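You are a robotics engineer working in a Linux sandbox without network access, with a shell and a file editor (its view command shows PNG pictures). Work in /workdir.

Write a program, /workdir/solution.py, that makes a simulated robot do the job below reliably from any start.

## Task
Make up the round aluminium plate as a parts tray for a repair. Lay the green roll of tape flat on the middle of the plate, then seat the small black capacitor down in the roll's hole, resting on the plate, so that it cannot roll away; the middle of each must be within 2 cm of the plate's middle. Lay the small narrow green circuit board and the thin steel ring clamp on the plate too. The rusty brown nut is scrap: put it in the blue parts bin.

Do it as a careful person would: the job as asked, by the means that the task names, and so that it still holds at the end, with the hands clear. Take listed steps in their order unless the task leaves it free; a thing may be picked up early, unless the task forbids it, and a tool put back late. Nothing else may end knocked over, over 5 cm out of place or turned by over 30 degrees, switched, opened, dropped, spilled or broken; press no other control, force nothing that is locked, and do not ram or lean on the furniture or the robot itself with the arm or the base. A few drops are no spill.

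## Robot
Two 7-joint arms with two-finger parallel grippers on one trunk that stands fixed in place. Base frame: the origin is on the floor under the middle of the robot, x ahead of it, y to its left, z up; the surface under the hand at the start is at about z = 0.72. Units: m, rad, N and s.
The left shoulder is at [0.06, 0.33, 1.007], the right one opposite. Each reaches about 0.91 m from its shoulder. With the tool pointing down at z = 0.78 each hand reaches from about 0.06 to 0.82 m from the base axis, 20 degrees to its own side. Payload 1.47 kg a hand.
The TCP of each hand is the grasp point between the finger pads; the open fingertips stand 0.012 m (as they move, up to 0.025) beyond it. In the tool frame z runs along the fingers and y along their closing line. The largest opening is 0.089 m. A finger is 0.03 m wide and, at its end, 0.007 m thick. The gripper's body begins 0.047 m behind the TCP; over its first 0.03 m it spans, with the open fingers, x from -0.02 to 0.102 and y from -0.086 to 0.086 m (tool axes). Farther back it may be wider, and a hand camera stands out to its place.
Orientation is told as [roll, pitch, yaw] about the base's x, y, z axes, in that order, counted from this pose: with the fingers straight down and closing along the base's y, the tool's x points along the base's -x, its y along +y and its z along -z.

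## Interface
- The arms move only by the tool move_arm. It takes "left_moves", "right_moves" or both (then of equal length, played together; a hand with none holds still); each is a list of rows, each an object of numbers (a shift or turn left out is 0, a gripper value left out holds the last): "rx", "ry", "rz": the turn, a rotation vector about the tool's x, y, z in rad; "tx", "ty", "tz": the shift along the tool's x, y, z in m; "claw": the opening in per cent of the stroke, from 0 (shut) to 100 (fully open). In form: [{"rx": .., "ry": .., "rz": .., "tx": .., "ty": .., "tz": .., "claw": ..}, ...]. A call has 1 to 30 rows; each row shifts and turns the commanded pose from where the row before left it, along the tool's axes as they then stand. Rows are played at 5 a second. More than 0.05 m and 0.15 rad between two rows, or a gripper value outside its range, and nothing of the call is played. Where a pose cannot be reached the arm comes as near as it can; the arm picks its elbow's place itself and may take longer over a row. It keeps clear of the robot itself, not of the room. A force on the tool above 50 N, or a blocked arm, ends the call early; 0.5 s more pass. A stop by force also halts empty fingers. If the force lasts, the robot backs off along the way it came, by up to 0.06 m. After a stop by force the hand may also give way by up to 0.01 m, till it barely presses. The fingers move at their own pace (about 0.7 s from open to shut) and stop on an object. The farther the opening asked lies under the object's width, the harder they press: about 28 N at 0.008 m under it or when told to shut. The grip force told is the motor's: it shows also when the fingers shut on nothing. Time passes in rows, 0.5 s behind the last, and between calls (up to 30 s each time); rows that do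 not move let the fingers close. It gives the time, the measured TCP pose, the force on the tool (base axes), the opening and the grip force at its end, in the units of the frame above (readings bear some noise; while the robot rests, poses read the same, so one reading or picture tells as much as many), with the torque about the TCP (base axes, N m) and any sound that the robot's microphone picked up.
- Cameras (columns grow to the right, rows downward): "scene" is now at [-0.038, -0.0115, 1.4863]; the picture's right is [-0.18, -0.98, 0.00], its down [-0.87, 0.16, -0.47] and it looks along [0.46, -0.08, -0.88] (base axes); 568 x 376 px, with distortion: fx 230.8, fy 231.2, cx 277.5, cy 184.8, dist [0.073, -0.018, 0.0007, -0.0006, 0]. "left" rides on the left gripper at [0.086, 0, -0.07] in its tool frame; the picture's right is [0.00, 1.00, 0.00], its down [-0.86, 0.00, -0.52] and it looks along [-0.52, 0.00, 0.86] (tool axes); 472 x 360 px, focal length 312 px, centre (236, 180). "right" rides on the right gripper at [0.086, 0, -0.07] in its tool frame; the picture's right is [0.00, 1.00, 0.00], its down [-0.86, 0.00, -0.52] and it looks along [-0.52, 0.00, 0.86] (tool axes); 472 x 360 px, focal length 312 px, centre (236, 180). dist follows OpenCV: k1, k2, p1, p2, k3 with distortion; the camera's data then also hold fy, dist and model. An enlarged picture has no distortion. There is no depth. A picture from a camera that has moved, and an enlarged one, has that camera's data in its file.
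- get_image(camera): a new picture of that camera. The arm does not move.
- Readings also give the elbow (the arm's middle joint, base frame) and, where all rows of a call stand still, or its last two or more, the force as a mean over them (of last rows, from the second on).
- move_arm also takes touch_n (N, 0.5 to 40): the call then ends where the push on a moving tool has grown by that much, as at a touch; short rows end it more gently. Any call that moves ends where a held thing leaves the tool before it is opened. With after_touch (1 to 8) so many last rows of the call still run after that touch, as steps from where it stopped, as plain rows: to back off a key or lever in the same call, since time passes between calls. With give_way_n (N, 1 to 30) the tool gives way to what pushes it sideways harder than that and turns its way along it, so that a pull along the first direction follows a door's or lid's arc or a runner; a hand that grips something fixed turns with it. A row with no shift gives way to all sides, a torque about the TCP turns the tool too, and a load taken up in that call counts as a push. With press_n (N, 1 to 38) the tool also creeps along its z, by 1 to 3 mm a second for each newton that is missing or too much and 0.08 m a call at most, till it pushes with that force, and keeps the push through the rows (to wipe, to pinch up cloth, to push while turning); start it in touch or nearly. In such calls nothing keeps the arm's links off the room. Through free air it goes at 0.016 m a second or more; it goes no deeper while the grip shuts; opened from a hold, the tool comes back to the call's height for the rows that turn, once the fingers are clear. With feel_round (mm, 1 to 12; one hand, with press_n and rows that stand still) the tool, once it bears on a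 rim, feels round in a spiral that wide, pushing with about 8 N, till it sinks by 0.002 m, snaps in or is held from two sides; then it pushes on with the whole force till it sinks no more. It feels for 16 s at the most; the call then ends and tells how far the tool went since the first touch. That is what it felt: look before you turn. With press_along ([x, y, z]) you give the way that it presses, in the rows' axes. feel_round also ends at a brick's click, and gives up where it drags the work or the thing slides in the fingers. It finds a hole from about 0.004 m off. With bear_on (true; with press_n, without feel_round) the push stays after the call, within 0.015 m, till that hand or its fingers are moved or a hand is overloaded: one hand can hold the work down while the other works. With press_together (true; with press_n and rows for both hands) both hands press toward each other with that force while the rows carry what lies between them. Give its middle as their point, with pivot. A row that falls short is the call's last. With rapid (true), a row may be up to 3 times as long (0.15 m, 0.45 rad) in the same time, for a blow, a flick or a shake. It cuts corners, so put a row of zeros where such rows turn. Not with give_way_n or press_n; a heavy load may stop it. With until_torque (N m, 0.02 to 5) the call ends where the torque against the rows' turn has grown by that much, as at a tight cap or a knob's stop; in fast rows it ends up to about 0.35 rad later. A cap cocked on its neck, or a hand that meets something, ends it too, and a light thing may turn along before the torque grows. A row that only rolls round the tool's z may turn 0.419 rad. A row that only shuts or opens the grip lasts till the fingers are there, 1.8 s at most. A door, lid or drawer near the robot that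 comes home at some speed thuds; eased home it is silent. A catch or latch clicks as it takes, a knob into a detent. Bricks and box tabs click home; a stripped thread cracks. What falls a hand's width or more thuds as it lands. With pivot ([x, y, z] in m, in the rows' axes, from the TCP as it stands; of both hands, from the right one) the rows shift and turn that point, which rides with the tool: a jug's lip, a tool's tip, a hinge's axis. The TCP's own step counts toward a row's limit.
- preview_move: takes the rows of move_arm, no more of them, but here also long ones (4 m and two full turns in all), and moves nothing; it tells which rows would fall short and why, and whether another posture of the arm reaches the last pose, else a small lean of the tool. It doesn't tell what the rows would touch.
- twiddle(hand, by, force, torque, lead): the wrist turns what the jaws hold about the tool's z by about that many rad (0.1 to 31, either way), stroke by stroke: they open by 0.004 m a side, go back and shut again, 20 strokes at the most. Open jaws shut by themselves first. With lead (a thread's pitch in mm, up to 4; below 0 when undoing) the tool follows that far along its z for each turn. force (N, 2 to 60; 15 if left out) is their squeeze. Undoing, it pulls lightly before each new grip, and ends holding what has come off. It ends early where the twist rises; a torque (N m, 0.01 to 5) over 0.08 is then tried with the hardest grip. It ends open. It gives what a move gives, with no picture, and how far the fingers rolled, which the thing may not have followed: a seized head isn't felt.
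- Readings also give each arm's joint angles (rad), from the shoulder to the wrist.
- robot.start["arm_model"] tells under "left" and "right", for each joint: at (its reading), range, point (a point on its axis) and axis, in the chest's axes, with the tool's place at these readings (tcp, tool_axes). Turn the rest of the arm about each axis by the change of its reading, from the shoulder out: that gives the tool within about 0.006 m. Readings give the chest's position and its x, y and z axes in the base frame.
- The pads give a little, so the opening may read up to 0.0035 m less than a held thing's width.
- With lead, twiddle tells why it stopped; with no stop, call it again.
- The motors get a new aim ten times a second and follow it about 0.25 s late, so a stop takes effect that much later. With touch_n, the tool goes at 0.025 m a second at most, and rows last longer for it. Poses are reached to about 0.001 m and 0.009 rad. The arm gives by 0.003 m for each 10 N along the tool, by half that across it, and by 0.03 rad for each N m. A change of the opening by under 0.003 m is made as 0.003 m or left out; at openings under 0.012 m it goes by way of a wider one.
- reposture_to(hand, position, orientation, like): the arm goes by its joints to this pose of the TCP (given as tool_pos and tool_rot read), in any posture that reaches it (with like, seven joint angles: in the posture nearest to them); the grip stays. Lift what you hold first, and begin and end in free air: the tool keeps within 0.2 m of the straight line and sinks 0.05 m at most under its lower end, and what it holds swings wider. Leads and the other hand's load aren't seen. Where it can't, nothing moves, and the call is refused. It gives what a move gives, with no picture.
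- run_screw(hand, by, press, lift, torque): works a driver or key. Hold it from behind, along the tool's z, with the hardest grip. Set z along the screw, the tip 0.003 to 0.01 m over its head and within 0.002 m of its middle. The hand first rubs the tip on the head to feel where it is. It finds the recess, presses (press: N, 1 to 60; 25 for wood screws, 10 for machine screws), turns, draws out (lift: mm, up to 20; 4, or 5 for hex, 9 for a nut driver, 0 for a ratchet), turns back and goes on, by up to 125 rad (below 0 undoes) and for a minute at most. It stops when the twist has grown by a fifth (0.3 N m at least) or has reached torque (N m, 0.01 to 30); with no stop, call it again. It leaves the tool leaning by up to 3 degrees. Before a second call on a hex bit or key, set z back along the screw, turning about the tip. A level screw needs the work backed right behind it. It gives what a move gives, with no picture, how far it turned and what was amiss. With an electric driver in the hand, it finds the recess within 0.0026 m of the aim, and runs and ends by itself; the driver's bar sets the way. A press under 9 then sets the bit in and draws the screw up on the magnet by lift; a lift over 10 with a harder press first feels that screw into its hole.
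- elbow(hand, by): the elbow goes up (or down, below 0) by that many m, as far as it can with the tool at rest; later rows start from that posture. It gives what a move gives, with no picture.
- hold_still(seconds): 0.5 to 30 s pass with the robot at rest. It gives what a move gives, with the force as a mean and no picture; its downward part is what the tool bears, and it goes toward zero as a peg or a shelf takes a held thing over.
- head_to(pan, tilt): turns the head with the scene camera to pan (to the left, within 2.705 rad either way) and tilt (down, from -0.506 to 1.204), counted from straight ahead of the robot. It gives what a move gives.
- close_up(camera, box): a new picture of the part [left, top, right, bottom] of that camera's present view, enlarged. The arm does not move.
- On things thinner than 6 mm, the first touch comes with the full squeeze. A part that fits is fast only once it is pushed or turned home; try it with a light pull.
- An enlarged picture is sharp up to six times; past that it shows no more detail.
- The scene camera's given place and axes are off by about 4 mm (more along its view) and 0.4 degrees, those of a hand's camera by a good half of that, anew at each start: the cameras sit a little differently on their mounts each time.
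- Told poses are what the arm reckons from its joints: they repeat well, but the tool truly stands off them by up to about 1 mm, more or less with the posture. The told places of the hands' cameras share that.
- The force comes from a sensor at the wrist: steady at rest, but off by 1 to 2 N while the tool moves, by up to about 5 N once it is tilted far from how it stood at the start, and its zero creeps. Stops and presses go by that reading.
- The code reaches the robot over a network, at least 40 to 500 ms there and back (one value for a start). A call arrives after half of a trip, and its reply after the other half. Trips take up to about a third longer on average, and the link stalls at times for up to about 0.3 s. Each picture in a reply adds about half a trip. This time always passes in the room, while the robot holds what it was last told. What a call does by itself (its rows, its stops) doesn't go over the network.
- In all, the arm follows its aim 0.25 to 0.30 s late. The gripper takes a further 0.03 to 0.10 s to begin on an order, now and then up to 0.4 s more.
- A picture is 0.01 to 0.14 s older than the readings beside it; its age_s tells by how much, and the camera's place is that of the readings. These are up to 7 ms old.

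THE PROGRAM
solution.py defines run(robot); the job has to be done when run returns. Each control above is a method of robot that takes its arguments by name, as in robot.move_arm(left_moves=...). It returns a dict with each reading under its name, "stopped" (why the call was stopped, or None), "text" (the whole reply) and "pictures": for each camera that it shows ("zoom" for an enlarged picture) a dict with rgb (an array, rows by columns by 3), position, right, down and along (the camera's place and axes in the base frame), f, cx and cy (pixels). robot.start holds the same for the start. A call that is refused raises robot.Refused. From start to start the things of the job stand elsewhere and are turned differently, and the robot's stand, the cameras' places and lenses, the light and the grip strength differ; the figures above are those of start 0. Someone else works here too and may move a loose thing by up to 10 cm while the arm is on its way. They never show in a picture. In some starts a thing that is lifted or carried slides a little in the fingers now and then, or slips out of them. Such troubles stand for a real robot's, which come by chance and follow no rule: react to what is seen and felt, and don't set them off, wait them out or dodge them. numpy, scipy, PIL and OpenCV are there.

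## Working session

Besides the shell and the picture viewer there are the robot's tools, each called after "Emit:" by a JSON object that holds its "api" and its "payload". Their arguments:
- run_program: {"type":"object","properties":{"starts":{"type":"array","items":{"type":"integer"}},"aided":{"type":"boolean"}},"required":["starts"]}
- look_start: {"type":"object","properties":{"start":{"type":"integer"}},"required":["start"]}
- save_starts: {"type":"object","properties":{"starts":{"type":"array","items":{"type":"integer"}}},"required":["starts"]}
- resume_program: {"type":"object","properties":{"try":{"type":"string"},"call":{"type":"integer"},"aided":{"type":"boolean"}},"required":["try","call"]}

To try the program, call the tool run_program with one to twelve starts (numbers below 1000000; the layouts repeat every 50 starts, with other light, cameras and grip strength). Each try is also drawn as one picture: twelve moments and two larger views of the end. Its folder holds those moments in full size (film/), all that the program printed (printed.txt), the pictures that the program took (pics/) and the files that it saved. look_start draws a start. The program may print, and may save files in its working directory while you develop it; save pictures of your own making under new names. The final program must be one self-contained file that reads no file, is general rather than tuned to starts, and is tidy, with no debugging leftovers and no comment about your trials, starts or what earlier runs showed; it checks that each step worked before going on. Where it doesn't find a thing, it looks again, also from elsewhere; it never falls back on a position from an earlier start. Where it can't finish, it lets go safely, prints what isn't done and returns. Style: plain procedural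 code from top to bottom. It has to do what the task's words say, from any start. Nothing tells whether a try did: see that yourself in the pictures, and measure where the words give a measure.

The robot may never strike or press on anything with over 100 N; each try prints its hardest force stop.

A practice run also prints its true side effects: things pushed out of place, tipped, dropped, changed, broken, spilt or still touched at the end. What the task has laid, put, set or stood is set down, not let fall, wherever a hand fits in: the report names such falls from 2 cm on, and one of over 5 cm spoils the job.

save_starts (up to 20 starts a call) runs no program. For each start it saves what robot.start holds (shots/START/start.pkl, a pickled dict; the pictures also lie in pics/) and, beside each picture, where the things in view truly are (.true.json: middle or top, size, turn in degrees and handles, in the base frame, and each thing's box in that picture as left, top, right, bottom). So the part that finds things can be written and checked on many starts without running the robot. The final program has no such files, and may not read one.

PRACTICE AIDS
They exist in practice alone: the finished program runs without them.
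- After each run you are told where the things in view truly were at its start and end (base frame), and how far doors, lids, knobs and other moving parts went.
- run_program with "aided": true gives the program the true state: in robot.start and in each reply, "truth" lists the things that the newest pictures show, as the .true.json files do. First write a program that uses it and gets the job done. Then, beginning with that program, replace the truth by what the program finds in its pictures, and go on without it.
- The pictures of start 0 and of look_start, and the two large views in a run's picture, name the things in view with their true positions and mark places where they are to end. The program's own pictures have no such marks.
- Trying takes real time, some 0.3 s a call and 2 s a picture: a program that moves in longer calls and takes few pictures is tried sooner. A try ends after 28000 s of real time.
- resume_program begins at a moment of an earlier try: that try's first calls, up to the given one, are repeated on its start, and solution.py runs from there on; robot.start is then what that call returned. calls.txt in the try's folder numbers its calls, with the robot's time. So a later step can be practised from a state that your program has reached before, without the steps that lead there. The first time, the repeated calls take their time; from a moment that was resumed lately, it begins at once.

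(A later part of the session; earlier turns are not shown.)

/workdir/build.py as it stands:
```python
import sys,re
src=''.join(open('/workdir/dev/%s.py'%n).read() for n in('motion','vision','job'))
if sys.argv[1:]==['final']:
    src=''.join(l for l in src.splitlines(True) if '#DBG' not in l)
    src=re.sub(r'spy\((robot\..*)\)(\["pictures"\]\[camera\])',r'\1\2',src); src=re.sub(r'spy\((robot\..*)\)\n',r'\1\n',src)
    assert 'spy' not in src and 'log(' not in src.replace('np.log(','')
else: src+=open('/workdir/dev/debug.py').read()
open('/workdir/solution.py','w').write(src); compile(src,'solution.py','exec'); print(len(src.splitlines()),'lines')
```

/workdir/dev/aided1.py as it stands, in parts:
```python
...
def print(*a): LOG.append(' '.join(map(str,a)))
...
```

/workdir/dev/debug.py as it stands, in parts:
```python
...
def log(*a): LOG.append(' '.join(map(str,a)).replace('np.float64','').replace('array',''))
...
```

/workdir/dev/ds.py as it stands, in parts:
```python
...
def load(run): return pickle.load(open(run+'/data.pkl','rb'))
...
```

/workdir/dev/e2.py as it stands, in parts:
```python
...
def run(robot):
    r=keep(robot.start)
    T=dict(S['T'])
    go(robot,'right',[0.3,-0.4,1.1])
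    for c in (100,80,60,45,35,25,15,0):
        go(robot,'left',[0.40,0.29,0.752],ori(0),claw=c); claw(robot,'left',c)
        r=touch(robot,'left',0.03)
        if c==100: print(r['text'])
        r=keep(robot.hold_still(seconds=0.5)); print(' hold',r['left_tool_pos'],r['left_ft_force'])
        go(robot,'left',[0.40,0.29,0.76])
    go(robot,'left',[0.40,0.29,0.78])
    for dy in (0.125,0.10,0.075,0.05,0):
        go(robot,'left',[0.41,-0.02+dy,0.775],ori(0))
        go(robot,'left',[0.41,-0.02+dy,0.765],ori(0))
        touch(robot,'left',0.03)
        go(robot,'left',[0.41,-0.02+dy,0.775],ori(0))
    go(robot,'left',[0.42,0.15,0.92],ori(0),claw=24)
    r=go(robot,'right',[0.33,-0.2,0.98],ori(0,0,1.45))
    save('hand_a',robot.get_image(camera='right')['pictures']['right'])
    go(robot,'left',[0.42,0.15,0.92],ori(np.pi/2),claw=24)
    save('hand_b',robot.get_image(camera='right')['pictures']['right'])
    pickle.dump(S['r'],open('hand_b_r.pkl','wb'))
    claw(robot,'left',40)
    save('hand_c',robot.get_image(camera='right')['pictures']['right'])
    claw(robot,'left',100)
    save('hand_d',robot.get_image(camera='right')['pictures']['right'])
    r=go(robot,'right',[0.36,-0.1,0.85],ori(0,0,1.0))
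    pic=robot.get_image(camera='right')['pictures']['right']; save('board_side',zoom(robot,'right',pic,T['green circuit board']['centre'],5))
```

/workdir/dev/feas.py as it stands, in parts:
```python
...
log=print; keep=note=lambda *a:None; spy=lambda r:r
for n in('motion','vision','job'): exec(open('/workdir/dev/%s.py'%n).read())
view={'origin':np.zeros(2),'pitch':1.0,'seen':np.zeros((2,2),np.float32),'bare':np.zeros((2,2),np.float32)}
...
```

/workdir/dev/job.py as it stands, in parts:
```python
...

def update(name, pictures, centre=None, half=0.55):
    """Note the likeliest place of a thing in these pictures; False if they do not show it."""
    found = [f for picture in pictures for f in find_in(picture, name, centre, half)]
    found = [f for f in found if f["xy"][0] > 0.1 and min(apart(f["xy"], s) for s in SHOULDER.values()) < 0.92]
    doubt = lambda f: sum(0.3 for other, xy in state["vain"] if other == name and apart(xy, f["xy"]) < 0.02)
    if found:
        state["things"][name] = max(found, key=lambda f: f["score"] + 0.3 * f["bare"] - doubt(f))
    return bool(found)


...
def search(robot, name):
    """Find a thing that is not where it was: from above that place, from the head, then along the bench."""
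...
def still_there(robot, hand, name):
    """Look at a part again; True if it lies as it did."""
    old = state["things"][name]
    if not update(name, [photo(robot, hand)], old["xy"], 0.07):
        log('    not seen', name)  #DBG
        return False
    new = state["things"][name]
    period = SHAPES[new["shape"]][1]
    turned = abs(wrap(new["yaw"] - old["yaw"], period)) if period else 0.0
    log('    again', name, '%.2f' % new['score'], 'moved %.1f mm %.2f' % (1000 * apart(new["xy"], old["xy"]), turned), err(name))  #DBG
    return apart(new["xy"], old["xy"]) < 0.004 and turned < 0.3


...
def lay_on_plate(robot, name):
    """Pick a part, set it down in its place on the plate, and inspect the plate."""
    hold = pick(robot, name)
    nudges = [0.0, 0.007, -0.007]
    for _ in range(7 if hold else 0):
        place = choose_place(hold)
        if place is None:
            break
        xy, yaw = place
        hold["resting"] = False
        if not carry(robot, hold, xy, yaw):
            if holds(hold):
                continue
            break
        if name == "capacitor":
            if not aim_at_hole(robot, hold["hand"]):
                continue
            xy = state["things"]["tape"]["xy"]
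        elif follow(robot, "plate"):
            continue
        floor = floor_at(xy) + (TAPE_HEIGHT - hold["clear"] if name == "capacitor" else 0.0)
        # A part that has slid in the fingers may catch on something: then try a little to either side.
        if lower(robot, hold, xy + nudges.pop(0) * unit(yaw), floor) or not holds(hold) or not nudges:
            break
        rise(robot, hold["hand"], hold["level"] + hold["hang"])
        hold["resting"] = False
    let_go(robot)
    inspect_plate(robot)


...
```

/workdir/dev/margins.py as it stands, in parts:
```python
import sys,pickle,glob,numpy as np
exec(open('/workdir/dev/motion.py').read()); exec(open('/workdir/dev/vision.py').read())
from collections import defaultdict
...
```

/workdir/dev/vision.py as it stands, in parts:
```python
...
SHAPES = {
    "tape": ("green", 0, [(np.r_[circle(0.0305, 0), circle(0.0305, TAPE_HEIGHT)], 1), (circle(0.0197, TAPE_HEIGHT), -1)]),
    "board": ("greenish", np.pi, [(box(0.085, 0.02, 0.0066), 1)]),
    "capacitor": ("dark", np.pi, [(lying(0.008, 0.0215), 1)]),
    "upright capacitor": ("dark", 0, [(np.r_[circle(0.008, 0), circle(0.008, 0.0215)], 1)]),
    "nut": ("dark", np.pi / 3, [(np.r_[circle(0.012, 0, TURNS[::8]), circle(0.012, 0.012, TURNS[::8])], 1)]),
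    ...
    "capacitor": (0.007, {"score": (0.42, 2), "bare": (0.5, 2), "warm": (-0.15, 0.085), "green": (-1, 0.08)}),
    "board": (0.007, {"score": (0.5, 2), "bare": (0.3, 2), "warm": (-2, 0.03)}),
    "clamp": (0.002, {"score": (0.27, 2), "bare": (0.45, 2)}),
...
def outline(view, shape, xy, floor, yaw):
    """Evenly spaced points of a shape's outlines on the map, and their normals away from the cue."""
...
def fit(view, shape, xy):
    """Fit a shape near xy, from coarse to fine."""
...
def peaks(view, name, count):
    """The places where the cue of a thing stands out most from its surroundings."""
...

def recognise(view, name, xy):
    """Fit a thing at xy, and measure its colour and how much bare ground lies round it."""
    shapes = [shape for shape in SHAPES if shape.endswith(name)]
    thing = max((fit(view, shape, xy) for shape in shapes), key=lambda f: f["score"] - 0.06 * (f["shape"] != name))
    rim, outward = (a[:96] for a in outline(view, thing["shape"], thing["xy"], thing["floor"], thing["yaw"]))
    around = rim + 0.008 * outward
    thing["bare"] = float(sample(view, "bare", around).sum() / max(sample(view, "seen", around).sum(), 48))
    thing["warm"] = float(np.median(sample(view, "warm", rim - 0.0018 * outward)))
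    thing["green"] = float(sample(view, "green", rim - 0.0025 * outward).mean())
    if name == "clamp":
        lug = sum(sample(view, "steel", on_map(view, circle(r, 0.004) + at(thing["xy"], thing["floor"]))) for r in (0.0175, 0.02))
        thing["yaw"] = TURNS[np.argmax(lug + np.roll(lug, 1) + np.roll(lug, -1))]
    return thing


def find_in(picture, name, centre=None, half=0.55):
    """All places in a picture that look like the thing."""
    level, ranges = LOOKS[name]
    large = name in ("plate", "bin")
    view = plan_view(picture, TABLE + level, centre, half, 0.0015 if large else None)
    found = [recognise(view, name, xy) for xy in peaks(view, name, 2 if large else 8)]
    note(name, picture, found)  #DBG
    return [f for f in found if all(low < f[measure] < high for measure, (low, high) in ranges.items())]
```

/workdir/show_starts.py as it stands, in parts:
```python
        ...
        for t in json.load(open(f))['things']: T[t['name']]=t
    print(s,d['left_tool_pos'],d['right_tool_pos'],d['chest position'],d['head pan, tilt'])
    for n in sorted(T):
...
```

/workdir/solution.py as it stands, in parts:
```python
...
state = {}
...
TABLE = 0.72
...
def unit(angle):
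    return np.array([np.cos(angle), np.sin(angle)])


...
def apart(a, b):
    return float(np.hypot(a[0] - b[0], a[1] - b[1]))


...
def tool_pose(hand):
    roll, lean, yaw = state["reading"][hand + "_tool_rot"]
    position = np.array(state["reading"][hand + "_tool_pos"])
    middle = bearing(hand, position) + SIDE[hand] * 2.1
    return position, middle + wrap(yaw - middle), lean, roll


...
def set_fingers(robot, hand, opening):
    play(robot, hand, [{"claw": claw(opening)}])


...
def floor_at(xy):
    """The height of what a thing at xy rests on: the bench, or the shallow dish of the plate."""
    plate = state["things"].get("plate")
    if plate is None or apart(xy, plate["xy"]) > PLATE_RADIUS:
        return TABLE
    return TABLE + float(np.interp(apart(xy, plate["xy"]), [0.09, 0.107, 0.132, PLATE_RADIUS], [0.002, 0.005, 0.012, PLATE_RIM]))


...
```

```bash
cd /workdir && python3 - <<'EOF'
import re
p='/workdir/dev/vision.py'; s=open(p).read()
s=s.replace('''def recognise(view, name, xy):
    """Fit a thing at xy, and measure its colour and how much bare ground lies round it."""
    shapes = [shape for shape in SHAPES if shape.endswith(name)]
    thing = max((fit(view, shape, xy) for shape in shapes), key=lambda f: f["score"] - 0.06 * (f["shape"] != name))
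    rim, outward = (a[:96] for a in outline(view, thing["shape"], thing["xy"], thing["floor"], thing["yaw"]))''','''def recognise(view, shape, xy):
    """Fit a shape at xy, and measure its colour and how much bare ground lies round it."""
    thing = fit(view, shape, xy)
    rim, outward = (a[:96] for a in outline(view, shape, thing["xy"], thing["floor"], thing["yaw"]))''')
s=s.replace('''    if name == "clamp":
        lug = sum''','''    if shape == "clamp":
        lug = sum''')
s=s.replace('''    found = [recognise(view, name, xy) for xy in peaks(view, name, 2 if large else 8)]''','''    shapes = [shape for shape in SHAPES if shape.endswith(name)]
    found = [recognise(view, shape, xy) for xy in peaks(view, name, 2 if large else 8) for shape in shapes]''')
s=s.replace('"board": (0.007, {"score": (0.5, 2)','"board": (0.007, {"score": (0.42, 2)')
open(p,'w').write(s)
p='/workdir/dev/job.py'; s=open(p).read()
s=s.replace('''def update(name, pictures, centre=None, half=0.55):
    """Note the likeliest place of a thing in these pictures; False if they do not show it."""
    found = [f for picture in pictures for f in find_in(picture, name, centre, half)]
''','''def update(name, pictures, centre=None, half=0.55, shape=None):
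    """Note the likeliest place of a thing in these pictures; False if they do not show it."""
    found = [f for picture in pictures for f in find_in(picture, name, centre, half) if shape in (None, f["shape"])]
''')
s=s.replace('''key=lambda f: f["score"] + 0.3 * f["bare"] - doubt(f))''','''key=lambda f: f["score"] + 0.3 * f["bare"] + 0.02 * (f["shape"] == name) - doubt(f))''')
s=s.replace('''old["xy"], 0.07):
        log('    not seen\'''','''old["xy"], 0.07, old["shape"]):
        log('    not seen\'''')
s=s.replace('''    nudges = [0.0, 0.007, -0.007]
''','''    nudges = [0.0, 0.007, -0.007] if name == "capacitor" else [0.0]
''')
s=s.replace("# A part that has slid in the fingers may catch on something: then try a little to either side.","# A capacitor that has slid in the fingers may catch on the tape: then try a little to either side.")
open(p,'w').write(s)
EOF
python3 build.py; grep -h "truth:" runs/01[01]*/log.txt | head -0; python3 - <<'EOF'
import glob,re,numpy as np
for run in sorted(glob.glob('/workdir/runs/0*')):
    try: L=open(run+'/log.txt').read().splitlines()
    except: continue
    for i,l in enumerate(L):
        m=re.search(r'truth: (\w+) moved \[(.*?)\] -> \[(.*?)\]',l)
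        if m:
            a=np.array(eval(m[2])); b=np.array(eval(m[3]))
            if abs(a[2]-b[2])<0.002 and 0.02<np.linalg.norm(a-b)<0.12:
                d=lambda p:min(np.hypot(p[0]-.06,p[1]-.33),np.hypot(p[0]-.06,p[1]+.33))
                print(run[-11:],m[1],a,b,'%.3f  %.2f->%.2f'%(np.linalg.norm(a-b),d(a),d(b)))
EOF
```

```text
1061 lines
/010_start0 tape [0.279 0.39  0.729] [0.324 0.31  0.729] 0.092  0.23->0.26
010_start11 tape [0.438 0.379 0.729] [0.351 0.349 0.729] 0.092  0.38->0.29
010_start12 capacitor [0.585 0.018 0.728] [0.676 0.041 0.728] 0.094  0.61->0.68
010_start15 nut [0.41  0.175 0.726] [0.376 0.179 0.726] 0.034  0.38->0.35
010_start16 tape [0.312 0.34  0.729] [0.381 0.336 0.729] 0.069  0.25->0.32
010_start19 clamp [0.652 0.19  0.722] [0.701 0.183 0.723] 0.050  0.61->0.66
010_start19 clamp [0.701 0.183 0.723] [0.727 0.176 0.722] 0.027  0.66->0.68
010_start31 capacitor [0.521 0.388 0.728] [0.512 0.329 0.728] 0.060  0.46->0.45
/010_start6 nut [0.47  0.368 0.726] [0.524 0.39  0.726] 0.058  0.41->0.47
/010_start6 nut [0.524 0.39  0.726] [0.544 0.4   0.726] 0.022  0.47->0.49
/010_start7 tape [0.316 0.352 0.729] [0.361 0.291 0.729] 0.076  0.26->0.30
/010_start8 capacitor [0.487 0.277 0.728] [0.531 0.296 0.728] 0.048  0.43->0.47
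/010_start8 capacitor [0.531 0.296 0.728] [0.571 0.314 0.728] 0.044  0.47->0.51
011_start71 board [0.735 0.12  0.723] [0.755 0.068 0.723] 0.056  0.71->0.74
011_start74 tape [0.496 0.338 0.729] [0.443 0.305 0.73 ] 0.062  0.44->0.38
011_start79 capacitor [0.408 0.305 0.728] [0.356 0.284 0.728] 0.056  0.35->0.30
```

```bash
cd /workdir && cat > dev/faults.py <<'EOF'


# ---- fault injection (development only)
FAULT={'name':None,'n':0}
def drop(robot,hold,xy,level=None,yaw=None):
    yaw=tool_pose(hold['hand'])[1] if yaw is None else yaw
    _carry(robot,hold,xy,yaw,level)
    if level is None: _lower(robot,hold,xy,floor_at(xy))
    set_fingers(robot,hold['hand'],hold['width']+0.008); robot.hold_still(seconds=0.5); set_fingers(robot,hold['hand'],0.0 if level else hold['width']+.008)
    log('  ## dropped',hold['name'],xy); FAULT['n']+=1
_carry,_lower,_choose_place,_inspect_plate,_survey,_find_in,_inspect_bin=carry,lower,choose_place,inspect_plate,survey,find_in,inspect_bin
def carry(robot,hold,xy,yaw,level=None):
    f=FAULT['name']; name=hold['name']; mid=state['things']['plate']['xy']
    if FAULT['n']==0:
        here=tool_pose(hold['hand'])[0][:2]; back=(here-mid)/apart(here,mid)
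        spot=None
        if name=='capacitor' and f=='capside': spot=(xy+0.041*unit(yaw),TABLE+.006)
        if name=='capacitor' and f=='capend': spot=(xy+0.05*unit(yaw+np.pi/2),TABLE+.016)
        if name=='capacitor' and f=='capontape': spot=(xy+0.025*unit(yaw),hold['level'])
        if name=='capacitor' and f=='caprim': spot=(mid+0.135*back,hold['level'])
        if name=='nut' and hold['hand']=='right' and f=='nutplate': spot=(mid+0.047*back,hold['level'])
        if name=='nut' and level and f=='nuthigh':
            b=state['things']['bin']['xy']; spot=(b+0.19*(here-b)/apart(here,b),level)
        if name=='board' and f=='boardtape': spot=(mid+0.02*unit(yaw+np.pi/2),hold['level'])
        if name=='board' and f=='boardrim': spot=(mid+0.145*back,hold['level'])
        if name=='clamp' and f=='clamptape': spot=(mid+0.02*back,hold['level'])
        if name=='clamp' and f=='clamprim': spot=(mid+0.14*back,hold['level'])
        if name=='clamp' and f=='clampboard': spot=(state['things']['board']['xy']+.004,hold['level'])
        if name=='tape' and f=='taperim': spot=(mid+0.14*back,hold['level'])
        if spot:
            if spot[1]<hold['level']: _carry(robot,hold,spot[0],yaw)
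            drop(robot,hold,spot[0],spot[1],yaw); 
            state['reading'][hold['hand']+'_gripper_width']=0.0
            return False
    return _carry(robot,hold,xy,yaw,level)
def choose_place(hold):
    r=_choose_place(hold)
    if FAULT['name'] in('offtape','offtape2') and hold['name']=='tape' and FAULT['n']==0:
        return r[0]+(np.array([0.02,0.02]) if FAULT['name']=='offtape' else np.array([-0.03,0.085])),r[1]
    return r
def inspect_plate(robot):
    _inspect_plate(robot)
    if FAULT['name'] in('offtape','offtape2') and FAULT['n']==0 and 'tape' in state['things'] and apart(state['things']['tape']['xy'],state['things']['plate']['xy'])<.11:
        state['done'].add('tape'); FAULT['n']=1
    if FAULT['name']=='moved' and FAULT['n']<2:
        FAULT['n']+=1; state['things']['plate']=dict(state['things']['plate'],xy=state['things']['plate']['xy']+[0.05,0.06])
        if 'tape' in state['done']: state['things']['tape']['xy']=state['things']['tape']['xy']+[.05,.06]
def inspect_bin(robot):
    _inspect_bin(robot)
    if FAULT['name']=='moved' and not FAULT.get('bin'):
        FAULT['bin']=1; state['things']['bin']=dict(state['things']['bin'],xy=state['things']['bin']['xy']+[0.06,-0.05])
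def survey(robot,names):
    _survey(robot,names)
    if FAULT['name']=='blindhead':
        for n in names: state['things'].pop(n,None)
def find_in(picture,name,centre=None,half=0.55):
    if FAULT['name']=='giveup' and name in('clamp','capacitor'): return []
    return _find_in(picture,name,centre,half)
_run2=run
def run(robot):
    key=min(FAULTS,key=lambda k:np.linalg.norm(np.subtract(k,list(robot.start['left_tool_pos'])+list(robot.start['right_tool_pos']))))
    FAULT.update(name=FAULTS[key],n=0); log('FAULT',FAULT['name'])
    _run2(robot)
EOF
cat > build.py <<'EOF'
import sys,re,pickle
src=''.join(open('/workdir/dev/%s.py'%n).read() for n in('motion','vision','job'))
if sys.argv[1:]==['final']:
    src=''.join(l for l in src.splitlines(True) if '#DBG' not in l)
    src=re.sub(r'spy\((robot\..*)\)(\["pictures"\]\[camera\])',r'\1\2',src); src=re.sub(r'spy\((robot\..*)\)\n',r'\1\n',src)
    assert 'spy' not in src and 'log(' not in src.replace('np.log(','')
else:
    src+=open('/workdir/dev/debug.py').read()
    if sys.argv[1:]:
        F={}
        for a in sys.argv[1:]:
            n,f=a.split('='); s=pickle.load(open('/workdir/shots/%s/start.pkl'%n,'rb'))
            F[tuple(float(v) for v in list(s['left_tool_pos'])+list(s['right_tool_pos']))]=f
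        assert len(F)==len(sys.argv)-1
        src+='FAULTS=%r\n'%F+open('/workdir/dev/faults.py').read()
open('/workdir/solution.py','w').write(src); compile(src,'solution.py','exec'); print(len(src.splitlines()),'lines')
EOF
python3 build.py 1=capside 2=capend 4=capontape 5=caprim 9=nutplate 10=nuthigh 14=boardtape 17=boardrim 18=clamptape 20=clamprim 21=offtape 22=offtape2
```

```text
1125 lines
```

Emit:
{"api": "run_program", "payload": {"starts": [1,2,4,5,9,10,14,17,18,20,21,22], "aided": true}}

```text
start 1: the program ran to its end; ended at 446 s after 351 calls; force stops 0; side effects: none; picture: runs/012_start1/film.png
truly, at the start (base frame, m): insulating tape middle [0.274, 0.247, 0.729], turned -19.0 degrees; aluminium plate middle [0.41, -0.02, 0.729], turned -90.0 degrees; small black capacitor middle [0.513, 0.211, 0.728], turned 66.0 degrees; green circuit board middle [0.617, 0.024, 0.723], turned -151.0 degrees; steel neck clamp middle [0.587, 0.173, 0.722], turned -22.0 degrees; rusty nut middle [0.419, 0.381, 0.726], turned 27.0 degrees; salvage bin middle [0.388, -0.331, 0.782], turned -106.0 degrees
truly, at the end (base frame, m): insulating tape middle [0.414, -0.025, 0.731], turned -19.0 degrees; aluminium plate middle [0.41, -0.02, 0.729], turned -90.0 degrees; small black capacitor middle [0.416, -0.023, 0.73], turned 67.0 degrees; green circuit board middle [0.375, 0.042, 0.725], turned -150.0 degrees; steel neck clamp middle [0.473, 0.0, 0.724], turned -7.0 degrees; rusty nut middle [0.422, -0.34, 0.73], turned -16.0 degrees; salvage bin middle [0.388, -0.331, 0.783], turned -106.0 degrees
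truly, parts that move: pliers handle turns from 0 (shut) to 32 (open) degrees: 0.1 at the start, 0.1 to 0.1 on the way, 0.1 at the end

start 2: the program ran to its end; ended at 508 s after 366 calls; force stops 0; side effects: none; picture: runs/012_start2/film.png
truly, at the start (base frame, m): insulating tape middle [0.377, 0.203, 0.729], turned 107.0 degrees; aluminium plate middle [0.452, -0.009, 0.729], turned 0.0 degrees; small black capacitor middle [0.491, 0.344, 0.728], turned -32.0 degrees; green circuit board middle [0.723, 0.096, 0.723], turned 71.0 degrees; steel neck clamp middle [0.704, 0.187, 0.722], turned -145.0 degrees; rusty nut middle [0.446, 0.203, 0.726], turned -141.0 degrees; salvage bin middle [0.326, -0.349, 0.782], turned 55.0 degrees
truly, at the end (base frame, m): insulating tape middle [0.451, -0.009, 0.731], turned 107.0 degrees; aluminium plate middle [0.452, -0.009, 0.729], turned 0.0 degrees; small black capacitor middle [0.411, 0.021, 0.73], turned -37.0 degrees; green circuit board middle [0.517, -0.03, 0.725], turned 71.0 degrees; steel neck clamp middle [0.494, 0.048, 0.724], turned -100.0 degrees; rusty nut middle [0.355, -0.369, 0.73], turned 146.0 degrees; salvage bin middle [0.326, -0.349, 0.783], turned 55.0 degrees
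truly, parts that move: pliers handle turns from 0 (shut) to 32 (open) degrees: 0.1 at the start, 0.1 to 0.1 on the way, 0.1 at the end
Not done: the capacitor is not in the tape's hole

start 4: the program ran to its end; ended at 641 s after 490 calls; force stops 0; side effects: none; picture: runs/012_start4/film.png
truly, at the start (base frame, m): insulating tape middle [0.262, 0.374, 0.729], turned -121.0 degrees; aluminium plate middle [0.411, -0.002, 0.729], turned 2.0 degrees; small black capacitor middle [0.498, 0.19, 0.728], turned 134.0 degrees; green circuit board middle [0.684, -0.008, 0.723], turned -18.0 degrees; steel neck clamp middle [0.423, 0.262, 0.722], turned -111.0 degrees; rusty nut middle [0.6, 0.105, 0.726], turned -163.0 degrees; salvage bin middle [0.318, -0.39, 0.782], turned 159.0 degrees
truly, at the end (base frame, m): insulating tape middle [0.407, -0.008, 0.731], turned -91.0 degrees; aluminium plate middle [0.412, -0.003, 0.729], turned 2.0 degrees; small black capacitor middle [0.414, 0.013, 0.749], turned 171.0 degrees; green circuit board middle [0.392, -0.074, 0.725], turned -14.0 degrees; steel neck clamp middle [0.461, 0.038, 0.724], turned -110.0 degrees; rusty nut middle [0.305, -0.421, 0.73], turned 69.0 degrees; salvage bin middle [0.318, -0.39, 0.783], turned 159.0 degrees
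truly, parts that move: pliers handle turns from 0 (shut) to 32 (open) degrees: 0.1 at the start, 0.1 to 0.1 on the way, 0.1 at the end
Not done: the capacitor is not in the tape's hole

start 5: the program ran to its end; ended at 369 s after 202 calls; force stops 0; side effects: small black capacitor was let fall 3 cm into its place; picture: runs/012_start5/film.png
truly, at the start (base frame, m): insulating tape middle [0.313, 0.293, 0.729], turned 29.0 degrees; aluminium plate middle [0.336, -0.078, 0.729], turned -6.0 degrees; small black capacitor middle [0.418, 0.331, 0.728], turned 160.0 degrees; green circuit board middle [0.687, 0.091, 0.723], turned -32.0 degrees; steel neck clamp middle [0.402, 0.181, 0.722], turned -29.0 degrees; rusty nut middle [0.426, 0.127, 0.726], turned 110.0 degrees; salvage bin middle [0.527, -0.396, 0.782], turned 6.0 degrees; television front frame middle [0.717, 0.449, 0.884], turned -71.0 degrees; purple toothbrush middle [0.727, 0.225, 0.728], turned 24.0 degrees
truly, at the end (base frame, m): insulating tape middle [0.332, -0.085, 0.731], turned 29.0 degrees; aluminium plate middle [0.336, -0.078, 0.729], turned -6.0 degrees; small black capacitor middle [0.342, -0.048, 0.73], turned 160.0 degrees; green circuit board middle [0.372, -0.021, 0.725], turned -31.0 degrees; steel neck clamp middle [0.4, -0.084, 0.724], turned -29.0 degrees; rusty nut middle [0.531, -0.432, 0.73], turned 35.0 degrees; salvage bin middle [0.527, -0.396, 0.783], turned 6.0 degrees
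truly, parts that move: television channel up key slides from 0 (shut) to 2 (open) mm: -0 at the start, -0 to -0 on the way, -0 at the end; television channel down key slides from 0 (shut) to 2 (open) mm: -0 at the start, -0 to -0 on the way, -0 at the end; television volume up key slides from 0 (shut) to 2 (open) mm: -0 at the start, -0 to -0 on the way, -0 at the end; television volume down key slides from 0 (shut) to 2 (open) mm: -0 at the start, -0 to -0 on the way, -0 at the end; television menu key slides from 0 (shut) to 2 (open) mm: -0 at the start, -0 to -0 on the way, -0 at the end; television power key slides from 0 (shut) to 2 (open) mm: -0 at the start, -0 to -0 on the way, -0 at the end; pliers handle turns from 0 (shut) to 32 (open) degrees: 0.1 at the start, 0.1 to 0.1 on the way, 0.1 at the end
Not done: the capacitor is not in the tape's hole

start 9: the program ran to its end; ended at 413 s after 310 calls; force stops 0; side effects: rusty nut was let fall 3 cm into its place; picture: runs/012_start9/film.png
truly, at the start (base frame, m): insulating tape middle [0.498, 0.194, 0.729], turned 88.0 degrees; aluminium plate middle [0.378, -0.009, 0.729], turned -177.0 degrees; small black capacitor middle [0.527, 0.286, 0.728], turned 170.0 degrees; green circuit board middle [0.487, 0.303, 0.723], turned 83.0 degrees; steel neck clamp middle [0.732, 0.135, 0.722], turned -5.0 degrees; rusty nut middle [0.273, 0.388, 0.726], turned -84.0 degrees; salvage bin middle [0.475, -0.325, 0.782], turned 98.0 degrees
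truly, at the end (base frame, m): insulating tape middle [0.378, -0.01, 0.731], turned 88.0 degrees; aluminium plate middle [0.378, -0.009, 0.729], turned -177.0 degrees; small black capacitor middle [0.377, -0.011, 0.73], turned 170.0 degrees; green circuit board middle [0.308, 0.001, 0.725], turned 83.0 degrees; steel neck clamp middle [0.429, -0.049, 0.724], turned -4.0 degrees; rusty nut middle [0.376, 0.039, 0.728], turned 71.0 degrees; salvage bin middle [0.475, -0.325, 0.782], turned 98.0 degrees
truly, parts that move: pliers handle turns from 0 (shut) to 32 (open) degrees: 0.1 at the start, 0.1 to 0.1 on the way, 0.1 at the end
Not done: the nut is not in the bin

start 10: the program ran to its end; ended at 243 s after 151 calls; force stops 0; side effects: none; picture: runs/012_start10/film.png
truly, at the start (base frame, m): insulating tape middle [0.422, 0.247, 0.729], turned -78.0 degrees; aluminium plate middle [0.41, -0.12, 0.729], turned -90.0 degrees; small black capacitor middle [0.419, 0.316, 0.728], turned -132.0 degrees; green circuit board middle [0.696, -0.037, 0.723], turned -81.0 degrees; steel neck clamp middle [0.614, -0.08, 0.722], turned 51.0 degrees; rusty nut middle [0.5, 0.058, 0.726], turned -180.0 degrees; salvage bin middle [0.476, -0.427, 0.782], turned -133.0 degrees
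truly, at the end (base frame, m): insulating tape middle [0.412, -0.119, 0.731], turned -78.0 degrees; aluminium plate middle [0.41, -0.12, 0.729], turned -90.0 degrees; small black capacitor middle [0.412, -0.12, 0.73], turned -133.0 degrees; green circuit board middle [0.478, -0.11, 0.725], turned -81.0 degrees; steel neck clamp middle [0.386, -0.185, 0.724], turned 96.0 degrees; rusty nut middle [0.404, -0.447, 0.734], turned 47.0 degrees; salvage bin middle [0.388, -0.424, 0.783], turned -133.0 degrees
truly, parts that move: pliers handle turns from 0 (shut) to 32 (open) degrees: 0.1 at the start, 0.1 to 0.1 on the way, 0.1 at the end

start 14: the program ran to its end; ended at 571 s after 380 calls; force stops 0; side effects: none; picture: runs/012_start14/film.png
truly, at the start (base frame, m): insulating tape middle [0.308, 0.203, 0.729], turned -167.0 degrees; aluminium plate middle [0.41, -0.07, 0.729], turned -90.0 degrees; small black capacitor middle [0.383, 0.265, 0.728], turned -163.0 degrees; green circuit board middle [0.612, -0.031, 0.723], turned 41.0 degrees; steel neck clamp middle [0.397, 0.123, 0.722], turned 7.0 degrees; rusty nut middle [0.335, 0.287, 0.726], turned -55.0 degrees; salvage bin middle [0.45, -0.372, 0.782], turned 146.0 degrees
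truly, at the end (base frame, m): insulating tape middle [0.411, -0.072, 0.731], turned -167.0 degrees; aluminium plate middle [0.41, -0.07, 0.729], turned -90.0 degrees; small black capacitor middle [0.412, -0.072, 0.73], turned -163.0 degrees; green circuit board middle [0.401, -0.055, 0.744], turned 42.0 degrees; steel neck clamp middle [0.474, -0.077, 0.724], turned 7.0 degrees; rusty nut middle [0.428, -0.4, 0.73], turned 176.0 degrees; salvage bin middle [0.45, -0.372, 0.783], turned 146.0 degrees
truly, parts that move: pliers handle turns from 0 (shut) to 32 (open) degrees: 0.1 at the start, 0.1 to 0.1 on the way, 0.1 at the end
Not done: the circuit board is not on the plate

start 17: the program ran to its end; ended at 241 s after 161 calls; force stops 0; side effects: none; picture: runs/012_start17/film.png
truly, at the start (base frame, m): insulating tape middle [0.372, 0.367, 0.729], turned 128.0 degrees; aluminium plate middle [0.438, -0.004, 0.729], turned 86.0 degrees; small black capacitor middle [0.441, 0.435, 0.728], turned 113.0 degrees; green circuit board middle [0.679, 0.108, 0.723], turned -175.0 degrees; steel neck clamp middle [0.334, 0.193, 0.722], turned -9.0 degrees; rusty nut middle [0.586, 0.198, 0.726], turned 157.0 degrees; salvage bin middle [0.388, -0.345, 0.782], turned -64.0 degrees
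truly, at the end (base frame, m): insulating tape middle [0.437, -0.003, 0.731], turned 127.0 degrees; aluminium plate middle [0.437, -0.003, 0.729], turned 86.0 degrees; small black capacitor middle [0.438, -0.003, 0.73], turned 113.0 degrees; green circuit board middle [0.416, 0.063, 0.725], turned -159.0 degrees; steel neck clamp middle [0.365, 0.006, 0.724], turned -7.0 degrees; rusty nut middle [0.357, -0.359, 0.73], turned 26.0 degrees; salvage bin middle [0.388, -0.345, 0.783], turned -64.0 degrees
truly, parts that move: pliers handle turns from 0 (shut) to 32 (open) degrees: 0.1 at the start, 0.1 to 0.1 on the way, 0.1 at the end

start 18: the program ran to its end; ended at 516 s after 396 calls; force stops 0; side effects: none; picture: runs/012_start18/film.png
truly, at the start (base frame, m): insulating tape middle [0.562, 0.204, 0.729], turned -138.0 degrees; aluminium plate middle [0.485, -0.047, 0.729], turned 91.0 degrees; small black capacitor middle [0.66, 0.172, 0.728], turned -27.0 degrees; green circuit board middle [0.735, 0.016, 0.723], turned -132.0 degrees; steel neck clamp middle [0.55, 0.331, 0.722], turned 55.0 degrees; rusty nut middle [0.475, 0.49, 0.726], turned 139.0 degrees; salvage bin middle [0.552, -0.333, 0.782], turned -89.0 degrees
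truly, at the end (base frame, m): insulating tape middle [0.486, -0.049, 0.731], turned -138.0 degrees; aluminium plate middle [0.485, -0.047, 0.729], turned 91.0 degrees; small black capacitor middle [0.485, -0.047, 0.73], turned -30.0 degrees; green circuit board middle [0.535, -0.091, 0.725], turned -132.0 degrees; steel neck clamp middle [0.489, -0.032, 0.743], turned 60.0 degrees; rusty nut middle [0.516, -0.334, 0.73], turned -58.0 degrees; salvage bin middle [0.552, -0.333, 0.783], turned -89.0 degrees
truly, parts that move: pliers handle turns from 0 (shut) to 32 (open) degrees: 0.1 at the start, 0.1 to 0.1 on the way, 0.1 at the end
Not done: the ring clamp is not on the plate

start 20: the program ran to its end; ended at 251 s after 159 calls; force stops 0; side effects: none; picture: runs/012_start20/film.png
truly, at the start (base frame, m): insulating tape middle [0.364, 0.275, 0.729], turned -25.0 degrees; aluminium plate middle [0.418, -0.05, 0.729], turned -179.0 degrees; small black capacitor middle [0.231, 0.206, 0.728], turned -124.0 degrees; green circuit board middle [0.752, 0.017, 0.723], turned -44.0 degrees; steel neck clamp middle [0.512, 0.294, 0.722], turned -14.0 degrees; rusty nut middle [0.256, 0.141, 0.726], turned -85.0 degrees; salvage bin middle [0.471, -0.4, 0.782], turned 119.0 degrees
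truly, at the end (base frame, m): insulating tape middle [0.418, -0.052, 0.731], turned -26.0 degrees; aluminium plate middle [0.418, -0.05, 0.729], turned -179.0 degrees; small black capacitor middle [0.418, -0.05, 0.73], turned -148.0 degrees; green circuit board middle [0.468, -0.001, 0.725], turned -44.0 degrees; steel neck clamp middle [0.446, 0.058, 0.729], turned -21.0 degrees; rusty nut middle [0.44, -0.416, 0.73], turned 88.0 degrees; salvage bin middle [0.471, -0.4, 0.783], turned 119.0 degrees
truly, parts that move: pliers handle turns from 0 (shut) to 32 (open) degrees: 0.1 at the start, 0.1 to 0.1 on the way, 0.1 at the end

start 21: the program ran to its end; ended at 254 s after 166 calls; force stops 0; side effects: none; picture: runs/012_start21/film.png
truly, at the start (base frame, m): insulating tape middle [0.373, 0.305, 0.729], turned 166.0 degrees; aluminium plate middle [0.46, -0.02, 0.729], turned -90.0 degrees; small black capacitor middle [0.304, 0.178, 0.728], turned 64.0 degrees; green circuit board middle [0.735, 0.12, 0.723], turned -11.0 degrees; steel neck clamp middle [0.545, 0.211, 0.722], turned -163.0 degrees; rusty nut middle [0.395, 0.446, 0.726], turned -110.0 degrees; salvage bin middle [0.536, -0.297, 0.782], turned -104.0 degrees
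truly, at the end (base frame, m): insulating tape middle [0.459, -0.02, 0.731], turned -164.0 degrees; aluminium plate middle [0.46, -0.02, 0.729], turned -90.0 degrees; small black capacitor middle [0.461, -0.017, 0.73], turned 74.0 degrees; green circuit board middle [0.471, 0.046, 0.725], turned -12.0 degrees; steel neck clamp middle [0.53, -0.011, 0.724], turned -173.0 degrees; rusty nut middle [0.572, -0.307, 0.73], turned -134.0 degrees; salvage bin middle [0.536, -0.297, 0.783], turned -104.0 degrees
truly, parts that move: pliers handle turns from 0 (shut) to 32 (open) degrees: 0.1 at the start, 0.1 to 0.1 on the way, 0.1 at the end

start 22: the program ran to its end; ended at 297 s after 200 calls; force stops 0; side effects: none; picture: runs/012_start22/film.png
truly, at the start (base frame, m): insulating tape middle [0.251, 0.221, 0.729], turned -143.0 degrees; aluminium plate middle [0.393, -0.132, 0.729], turned 89.0 degrees; small black capacitor middle [0.393, 0.266, 0.728], turned 118.0 degrees; green circuit board middle [0.725, -0.025, 0.723], turned 40.0 degrees; steel neck clamp middle [0.64, 0.122, 0.722], turned -169.0 degrees; rusty nut middle [0.495, 0.235, 0.726], turned 64.0 degrees; salvage bin middle [0.314, -0.391, 0.782], turned 100.0 degrees
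truly, at the end (base frame, m): insulating tape middle [0.389, -0.135, 0.731], turned -145.0 degrees; aluminium plate middle [0.393, -0.13, 0.729], turned 88.0 degrees; small black capacitor middle [0.387, -0.138, 0.73], turned 119.0 degrees; green circuit board middle [0.438, -0.185, 0.725], turned 40.0 degrees; steel neck clamp middle [0.33, -0.114, 0.724], turned 165.0 degrees; rusty nut middle [0.278, -0.396, 0.73], turned -110.0 degrees; salvage bin middle [0.314, -0.391, 0.783], turned 100.0 degrees
truly, parts that move: pliers handle turns from 0 (shut) to 32 (open) degrees: 0.1 at the start, 0.1 to 0.1 on the way, 0.1 at the end
```

```bash
cd /workdir; for s in 10 1 2; do echo "=== $s"; awk '/##/{f=1} f' runs/012_start$s/log.txt | cut -c1-200 | head -60; done; grep -n "follow\|truth: bin" runs/012_start10/log.txt
```

```text
=== 10
  ## dropped nut [ 0.49595966 -0.23950688]
  !! LOST nut [ 0.4964 -0.2397  0.8974] None
    (truth: nut moved [0.5, 0.058, 0.726] -> [0.577, -0.329, 0.73] tilt 90)
  bin e0.1 area mm2 0
nut try 2 t=188
  search nut
    (truth: bin moved [0.476, -0.427, 0.782] -> [0.389, -0.422, 0.783] tilt 0)
    hover nut 0.90 e0.5 ('right', 'yaw -2.06 lean 0.00 cost 1.60 open 0.038 w 0.024')
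    again nut 0.74 moved 0.5 mm 0.02 e1.0
  floor 0.7197466666666666 0.72 [-0.115, 0.527, 0.131, 2.037, -0.12, 0.586, -0.984]
  width 0.0239 22.7 ahead 0.0069
    (truth: nut moved [0.577, -0.329, 0.73] -> [0.503, -0.452, 0.88] tilt 90)
  !! follow bin [-0.0967162  0.00721  ]
    bin held 0.40 [ 8.8 -1.1] 0.02
  lower nut touch -0.3 mm 0.0239
  bin e0.6 area mm2 160
    hole black 0.71
  plate e0.5 {'tape': (0.99, 0.002, 'e0.2'), 'board': (1.0, 0.069, 'e0.4'), 'clamp': (0.76, 0.067, 'e0.3')} ['board', 'capacitor', 'clamp', 'nut', 'tape']
END ['board', 'capacitor', 'clamp', 'nut', 'tape'] t=243 {'left': (0.52, ([ 4. , -1. , -5.8])), 'right': (0.62, ([ 2.4,  0.2, -4. ]))}
=== 1
  ## dropped capacitor [ 0.37337138 -0.00422258]
  !! LOST capacitor [ 0.3733 -0.0041  0.758 ] None
    (truth: tape moved [0.411, -0.022, 0.731] -> [0.414, -0.025, 0.731] tilt 0)
    (truth: capacitor moved [0.513, 0.211, 0.728] -> [0.371, -0.004, 0.73] tilt 0)
    hole black 0.00
  plate e1.6 {'tape': (0.98, 0.006, 'e2.3')} ['tape']
capacitor try 2 t=83
    hover capacitor 0.52 e4.8 ('left', 'yaw -0.51 lean 0.00 cost 0.03 open 0.036 w 0.022')
    not seen capacitor
    hover capacitor 0.50 e4.3 ('left', 'yaw 2.51 lean 0.00 cost 0.46 open 0.036 w 0.022')
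    hover capacitor 0.69 e1.5 ('left', 'yaw 2.73 lean 0.00 cost 0.35 open 0.036 w 0.022')
    not seen capacitor
    hover capacitor 0.74 e2.0 ('left', 'yaw 2.72 lean 0.00 cost 0.42 open 0.036 w 0.022')
    not seen capacitor
    hover capacitor 0.73 e1.9 ('left', 'yaw 2.72 lean 0.00 cost 0.35 open 0.036 w 0.022')
    not seen capacitor
    hover capacitor 0.73 e1.8 ('left', 'yaw 2.72 lean 0.00 cost 0.35 open 0.036 w 0.022')
    not seen capacitor
    hover capacitor 0.74 e1.9 ('left', 'yaw 2.73 lean 0.00 cost 0.48 open 0.036 w 0.022')
    not seen capacitor
    hover capacitor 0.73 e1.7 ('left', 'yaw 2.72 lean 0.00 cost 0.37 open 0.036 w 0.022')
    not seen capacitor
    hole black 0.00
  plate e1.2 {'tape': (0.97, 0.006, 'e1.3')} ['tape']
capacitor try 3 t=126
    hover capacitor 0.52 e4.8 ('left', 'yaw -0.51 lean 0.00 cost 0.03 open 0.036 w 0.022')
    not seen capacitor
    hover capacitor 0.49 e4.8 ('left', 'yaw 2.51 lean 0.00 cost 0.41 open 0.036 w 0.022')
    hover capacitor 0.69 e1.9 ('left', 'yaw 2.73 lean 0.00 cost 0.35 open 0.036 w 0.022')
    not seen capacitor
    hover capacitor 0.73 e2.1 ('left', 'yaw 2.72 lean 0.00 cost 0.48 open 0.036 w 0.022')
    not seen capacitor
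    hover capacitor 0.74 e1.9 ('left', 'yaw 2.73 lean 0.00 cost 0.48 open 0.036 w 0.022')
    not seen capacitor
    hover capacitor 0.74 e2.2 ('left', 'yaw 2.73 lean 0.00 cost 0.48 open 0.036 w 0.022')
    not seen capacitor
    hover capacitor 0.74 e1.9 ('left', 'yaw 2.73 lean 0.00 cost 0.48 open 0.036 w 0.022')
    not seen capacitor
    hover capacitor 0.73 e2.0 ('left', 'yaw 2.73 lean 0.00 cost 0.42 open 0.036 w 0.022')
    not seen capacitor
    hole black 0.00
  plate e1.7 {'tape': (0.98, 0.007, 'e1.7')} ['tape']
capacitor try 4 t=171
    hover capacitor 0.52 e5.1 ('left', 'yaw -0.35 lean 0.00 cost 0.05 open 0.036 w 0.022')
    again capacitor 0.49 moved 4.7 mm 1.29 e9.8
    hover capacitor 0.43 e1.4 ('left', 'yaw -0.51 lean 0.00 cost 0.03 open 0.036 w 0.022')
    hover capacitor 0.51 e4.6 ('left', 'yaw -0.51 lean 0.00 cost 0.03 open 0.036 w 0.022')
    not seen capacitor
    hover capacitor 0.50 e4.7 ('left', 'yaw -0.35 lean 0.00 cost 0.05 open 0.036 w 0.022')
    again capacitor 0.49 moved 5.2 mm 1.33 e9.9
    hover capacitor 0.48 e2.8 ('left', 'yaw 2.51 lean 0.00 cost 0.46 open 0.036 w 0.022')
    hover capacitor 0.69 e1.7 ('left', 'yaw 2.73 lean 0.00 cost 0.35 open 0.036 w 0.022')
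    not seen capacitor
    hover capacitor 0.73 e2.0 ('left', 'yaw 2.72 lean 0.00 cost 0.48 open 0.036 w 0.022')
    not seen capacitor
    hover capacitor 0.72 e1.8 ('left', 'yaw 2.73 lean 0.00 cost 0.41 open 0.036 w 0.022')
    not seen capacitor
    hole black 0.00
  plate e1.3 {'tape': (0.97, 0.006, 'e1.8')} ['tape']
capacitor try 5 t=212
=== 2
  ## dropped capacitor [0.40782368 0.01879546]
  !! LOST capacitor [0.4083 0.019  0.7684] None
    (truth: capacitor moved [0.491, 0.344, 0.728] -> [0.41, 0.02, 0.73] tilt 8)
    hole black 0.00
  plate e2.2 {'tape': (0.99, 0.0, 'e1.5')} ['tape']
capacitor try 2 t=88
    hover capacitor 0.61 e1.0 ('left', 'yaw 2.49 lean 0.00 cost 0.32 open 0.030 w 0.016')
    not seen capacitor
    hover capacitor 0.60 e1.3 ('left', 'yaw 2.49 lean 0.00 cost 0.32 open 0.030 w 0.016')
    again capacitor 0.61 moved 2.0 mm 0.00 e2.7
  floor 0.7220266666666667 0.722 [1.361, 0.487, -0.613, 2.225, 0.524, 0.567, -0.298]
  width 0.0073 0.1 ahead -0.0001
  !! grip failed 0.0073 stopped in row 1 (left hand): the held thing left the tool; the commanded pose is now the measured one
  !! LOST capacitor [0.412  0.0185 0.7616] stopped in row 1 (left hand): the held thing left the tool; the commanded pose is now the measured one
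    hole black 0.00
  plate e2.3 {'tape': (0.99, 0.0, 'e1.4')} ['tape']
capacitor try 3 t=119
    hover capacitor 0.48 e9.1 ('left', 'yaw -0.39 lean 0.00 cost 0.03 open 0.030 w 0.016')
    again capacitor 0.50 moved 7.3 mm 0.00 e16.2
    hover capacitor 0.52 e8.0 ('left', 'yaw -0.39 lean 0.00 cost 0.03 open 0.030 w 0.016')
    again capacitor 0.50 moved 8.5 mm 0.00 e16.4
    hover capacitor 0.51 e7.4 ('left', 'yaw -0.13 lean 0.00 cost 0.31 open 0.030 w 0.016')
    again capacitor 0.50 moved 6.4 mm 0.00 e13.3
    hover capacitor 0.50 e8.7 ('left', 'yaw -0.39 lean 0.00 cost 0.03 open 0.030 w 0.016')
    again capacitor 0.49 moved 7.6 mm 0.00 e16.3
    hover capacitor 0.51 e7.1 ('left', 'yaw -0.13 lean 0.00 cost 0.31 open 0.030 w 0.016')
    again capacitor 0.49 moved 6.8 mm 0.00 e13.6
    hover capacitor 0.51 e7.7 ('left', 'yaw -0.39 lean 0.00 cost 0.07 open 0.030 w 0.016')
    again capacitor 0.50 moved 8.3 mm 0.00 e16.0
    hover capacitor 0.52 e8.6 ('left', 'yaw -0.39 lean 0.00 cost 0.03 open 0.030 w 0.016')
    again capacitor 0.51 moved 8.2 mm 0.00 e16.7
    hover capacitor 0.51 e8.6 ('left', 'yaw -0.39 lean 0.00 cost 0.06 open 0.030 w 0.016')
    again capacitor 0.49 moved 9.2 mm 0.00 e17.8
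    hole black 0.00
  plate e2.4 {'tape': (0.99, 0.001, 'e2.3')} ['tape']
capacitor try 4 t=166
    hover capacitor 0.51 e8.8 ('left', 'yaw -0.39 lean 0.00 cost 0.05 open 0.030 w 0.016')
    again capacitor 0.50 moved 8.6 mm 0.00 e17.4
    hover capacitor 0.52 e8.6 ('left', 'yaw -0.39 lean 0.00 cost 0.05 open 0.030 w 0.016')
    again capacitor 0.51 moved 9.2 mm 0.00 e17.7
    hover capacitor 0.50 e8.8 ('left', 'yaw -0.39 lean 0.00 cost 0.07 open 0.030 w 0.016')
    again capacitor 0.50 moved 8.5 mm 0.00 e17.2
    hover capacitor 0.50 e9.0 ('left', 'yaw -0.39 lean 0.00 cost 0.03 open 0.030 w 0.016')
    again capacitor 0.48 moved 8.8 mm 0.00 e17.9
    hover capacitor 0.50 e9.1 ('left', 'yaw -0.39 lean 0.00 cost 0.03 open 0.030 w 0.016')
    again capacitor 0.50 moved 8.5 mm 0.00 e17.5
    hover capacitor 0.50 e9.0 ('left', 'yaw -0.39 lean 0.00 cost 0.04 open 0.030 w 0.016')
    again capacitor 0.49 moved 8.2 mm 0.00 e17.1
    hover capacitor 0.51 e8.7 ('left', 'yaw -0.39 lean 0.00 cost 0.05 open 0.030 w 0.016')
    again capacitor 0.50 moved 9.1 mm 0.00 e17.8
    hover capacitor 0.50 e8.8 ('left', 'yaw -0.39 lean 0.00 cost 0.07 open 0.030 w 0.016')
    again capacitor 0.50 moved 8.7 mm 0.00 e17.5
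    hole black 0.00
  plate e3.2 {'tape': (0.99, 0.0, 'e2.2')} ['tape']
capacitor try 5 t=214
    hover capacitor 0.51 e8.4 ('left', 'yaw -0.39 lean 0.00 cost 0.03 open 0.030 w 0.016')
    again capacitor 0.50 moved 8.2 mm 0.00 e16.6
    hover capacitor 0.53 e7.4 ('left', 'yaw -0.13 lean 0.00 cost 0.31 open 0.030 w 0.016')
    again capacitor 0.49 moved 6.5 mm 0.00 e13.7
    hover capacitor 0.46 e1.2 ('left', 'yaw 2.50 lean 0.00 cost 1.85 open 0.030 w 0.016')
58:    (truth: bin moved [0.476, -0.427, 0.782] -> [0.389, -0.422, 0.783] tilt 0)
64:  !! follow bin [-0.0967162  0.00721  ]
```

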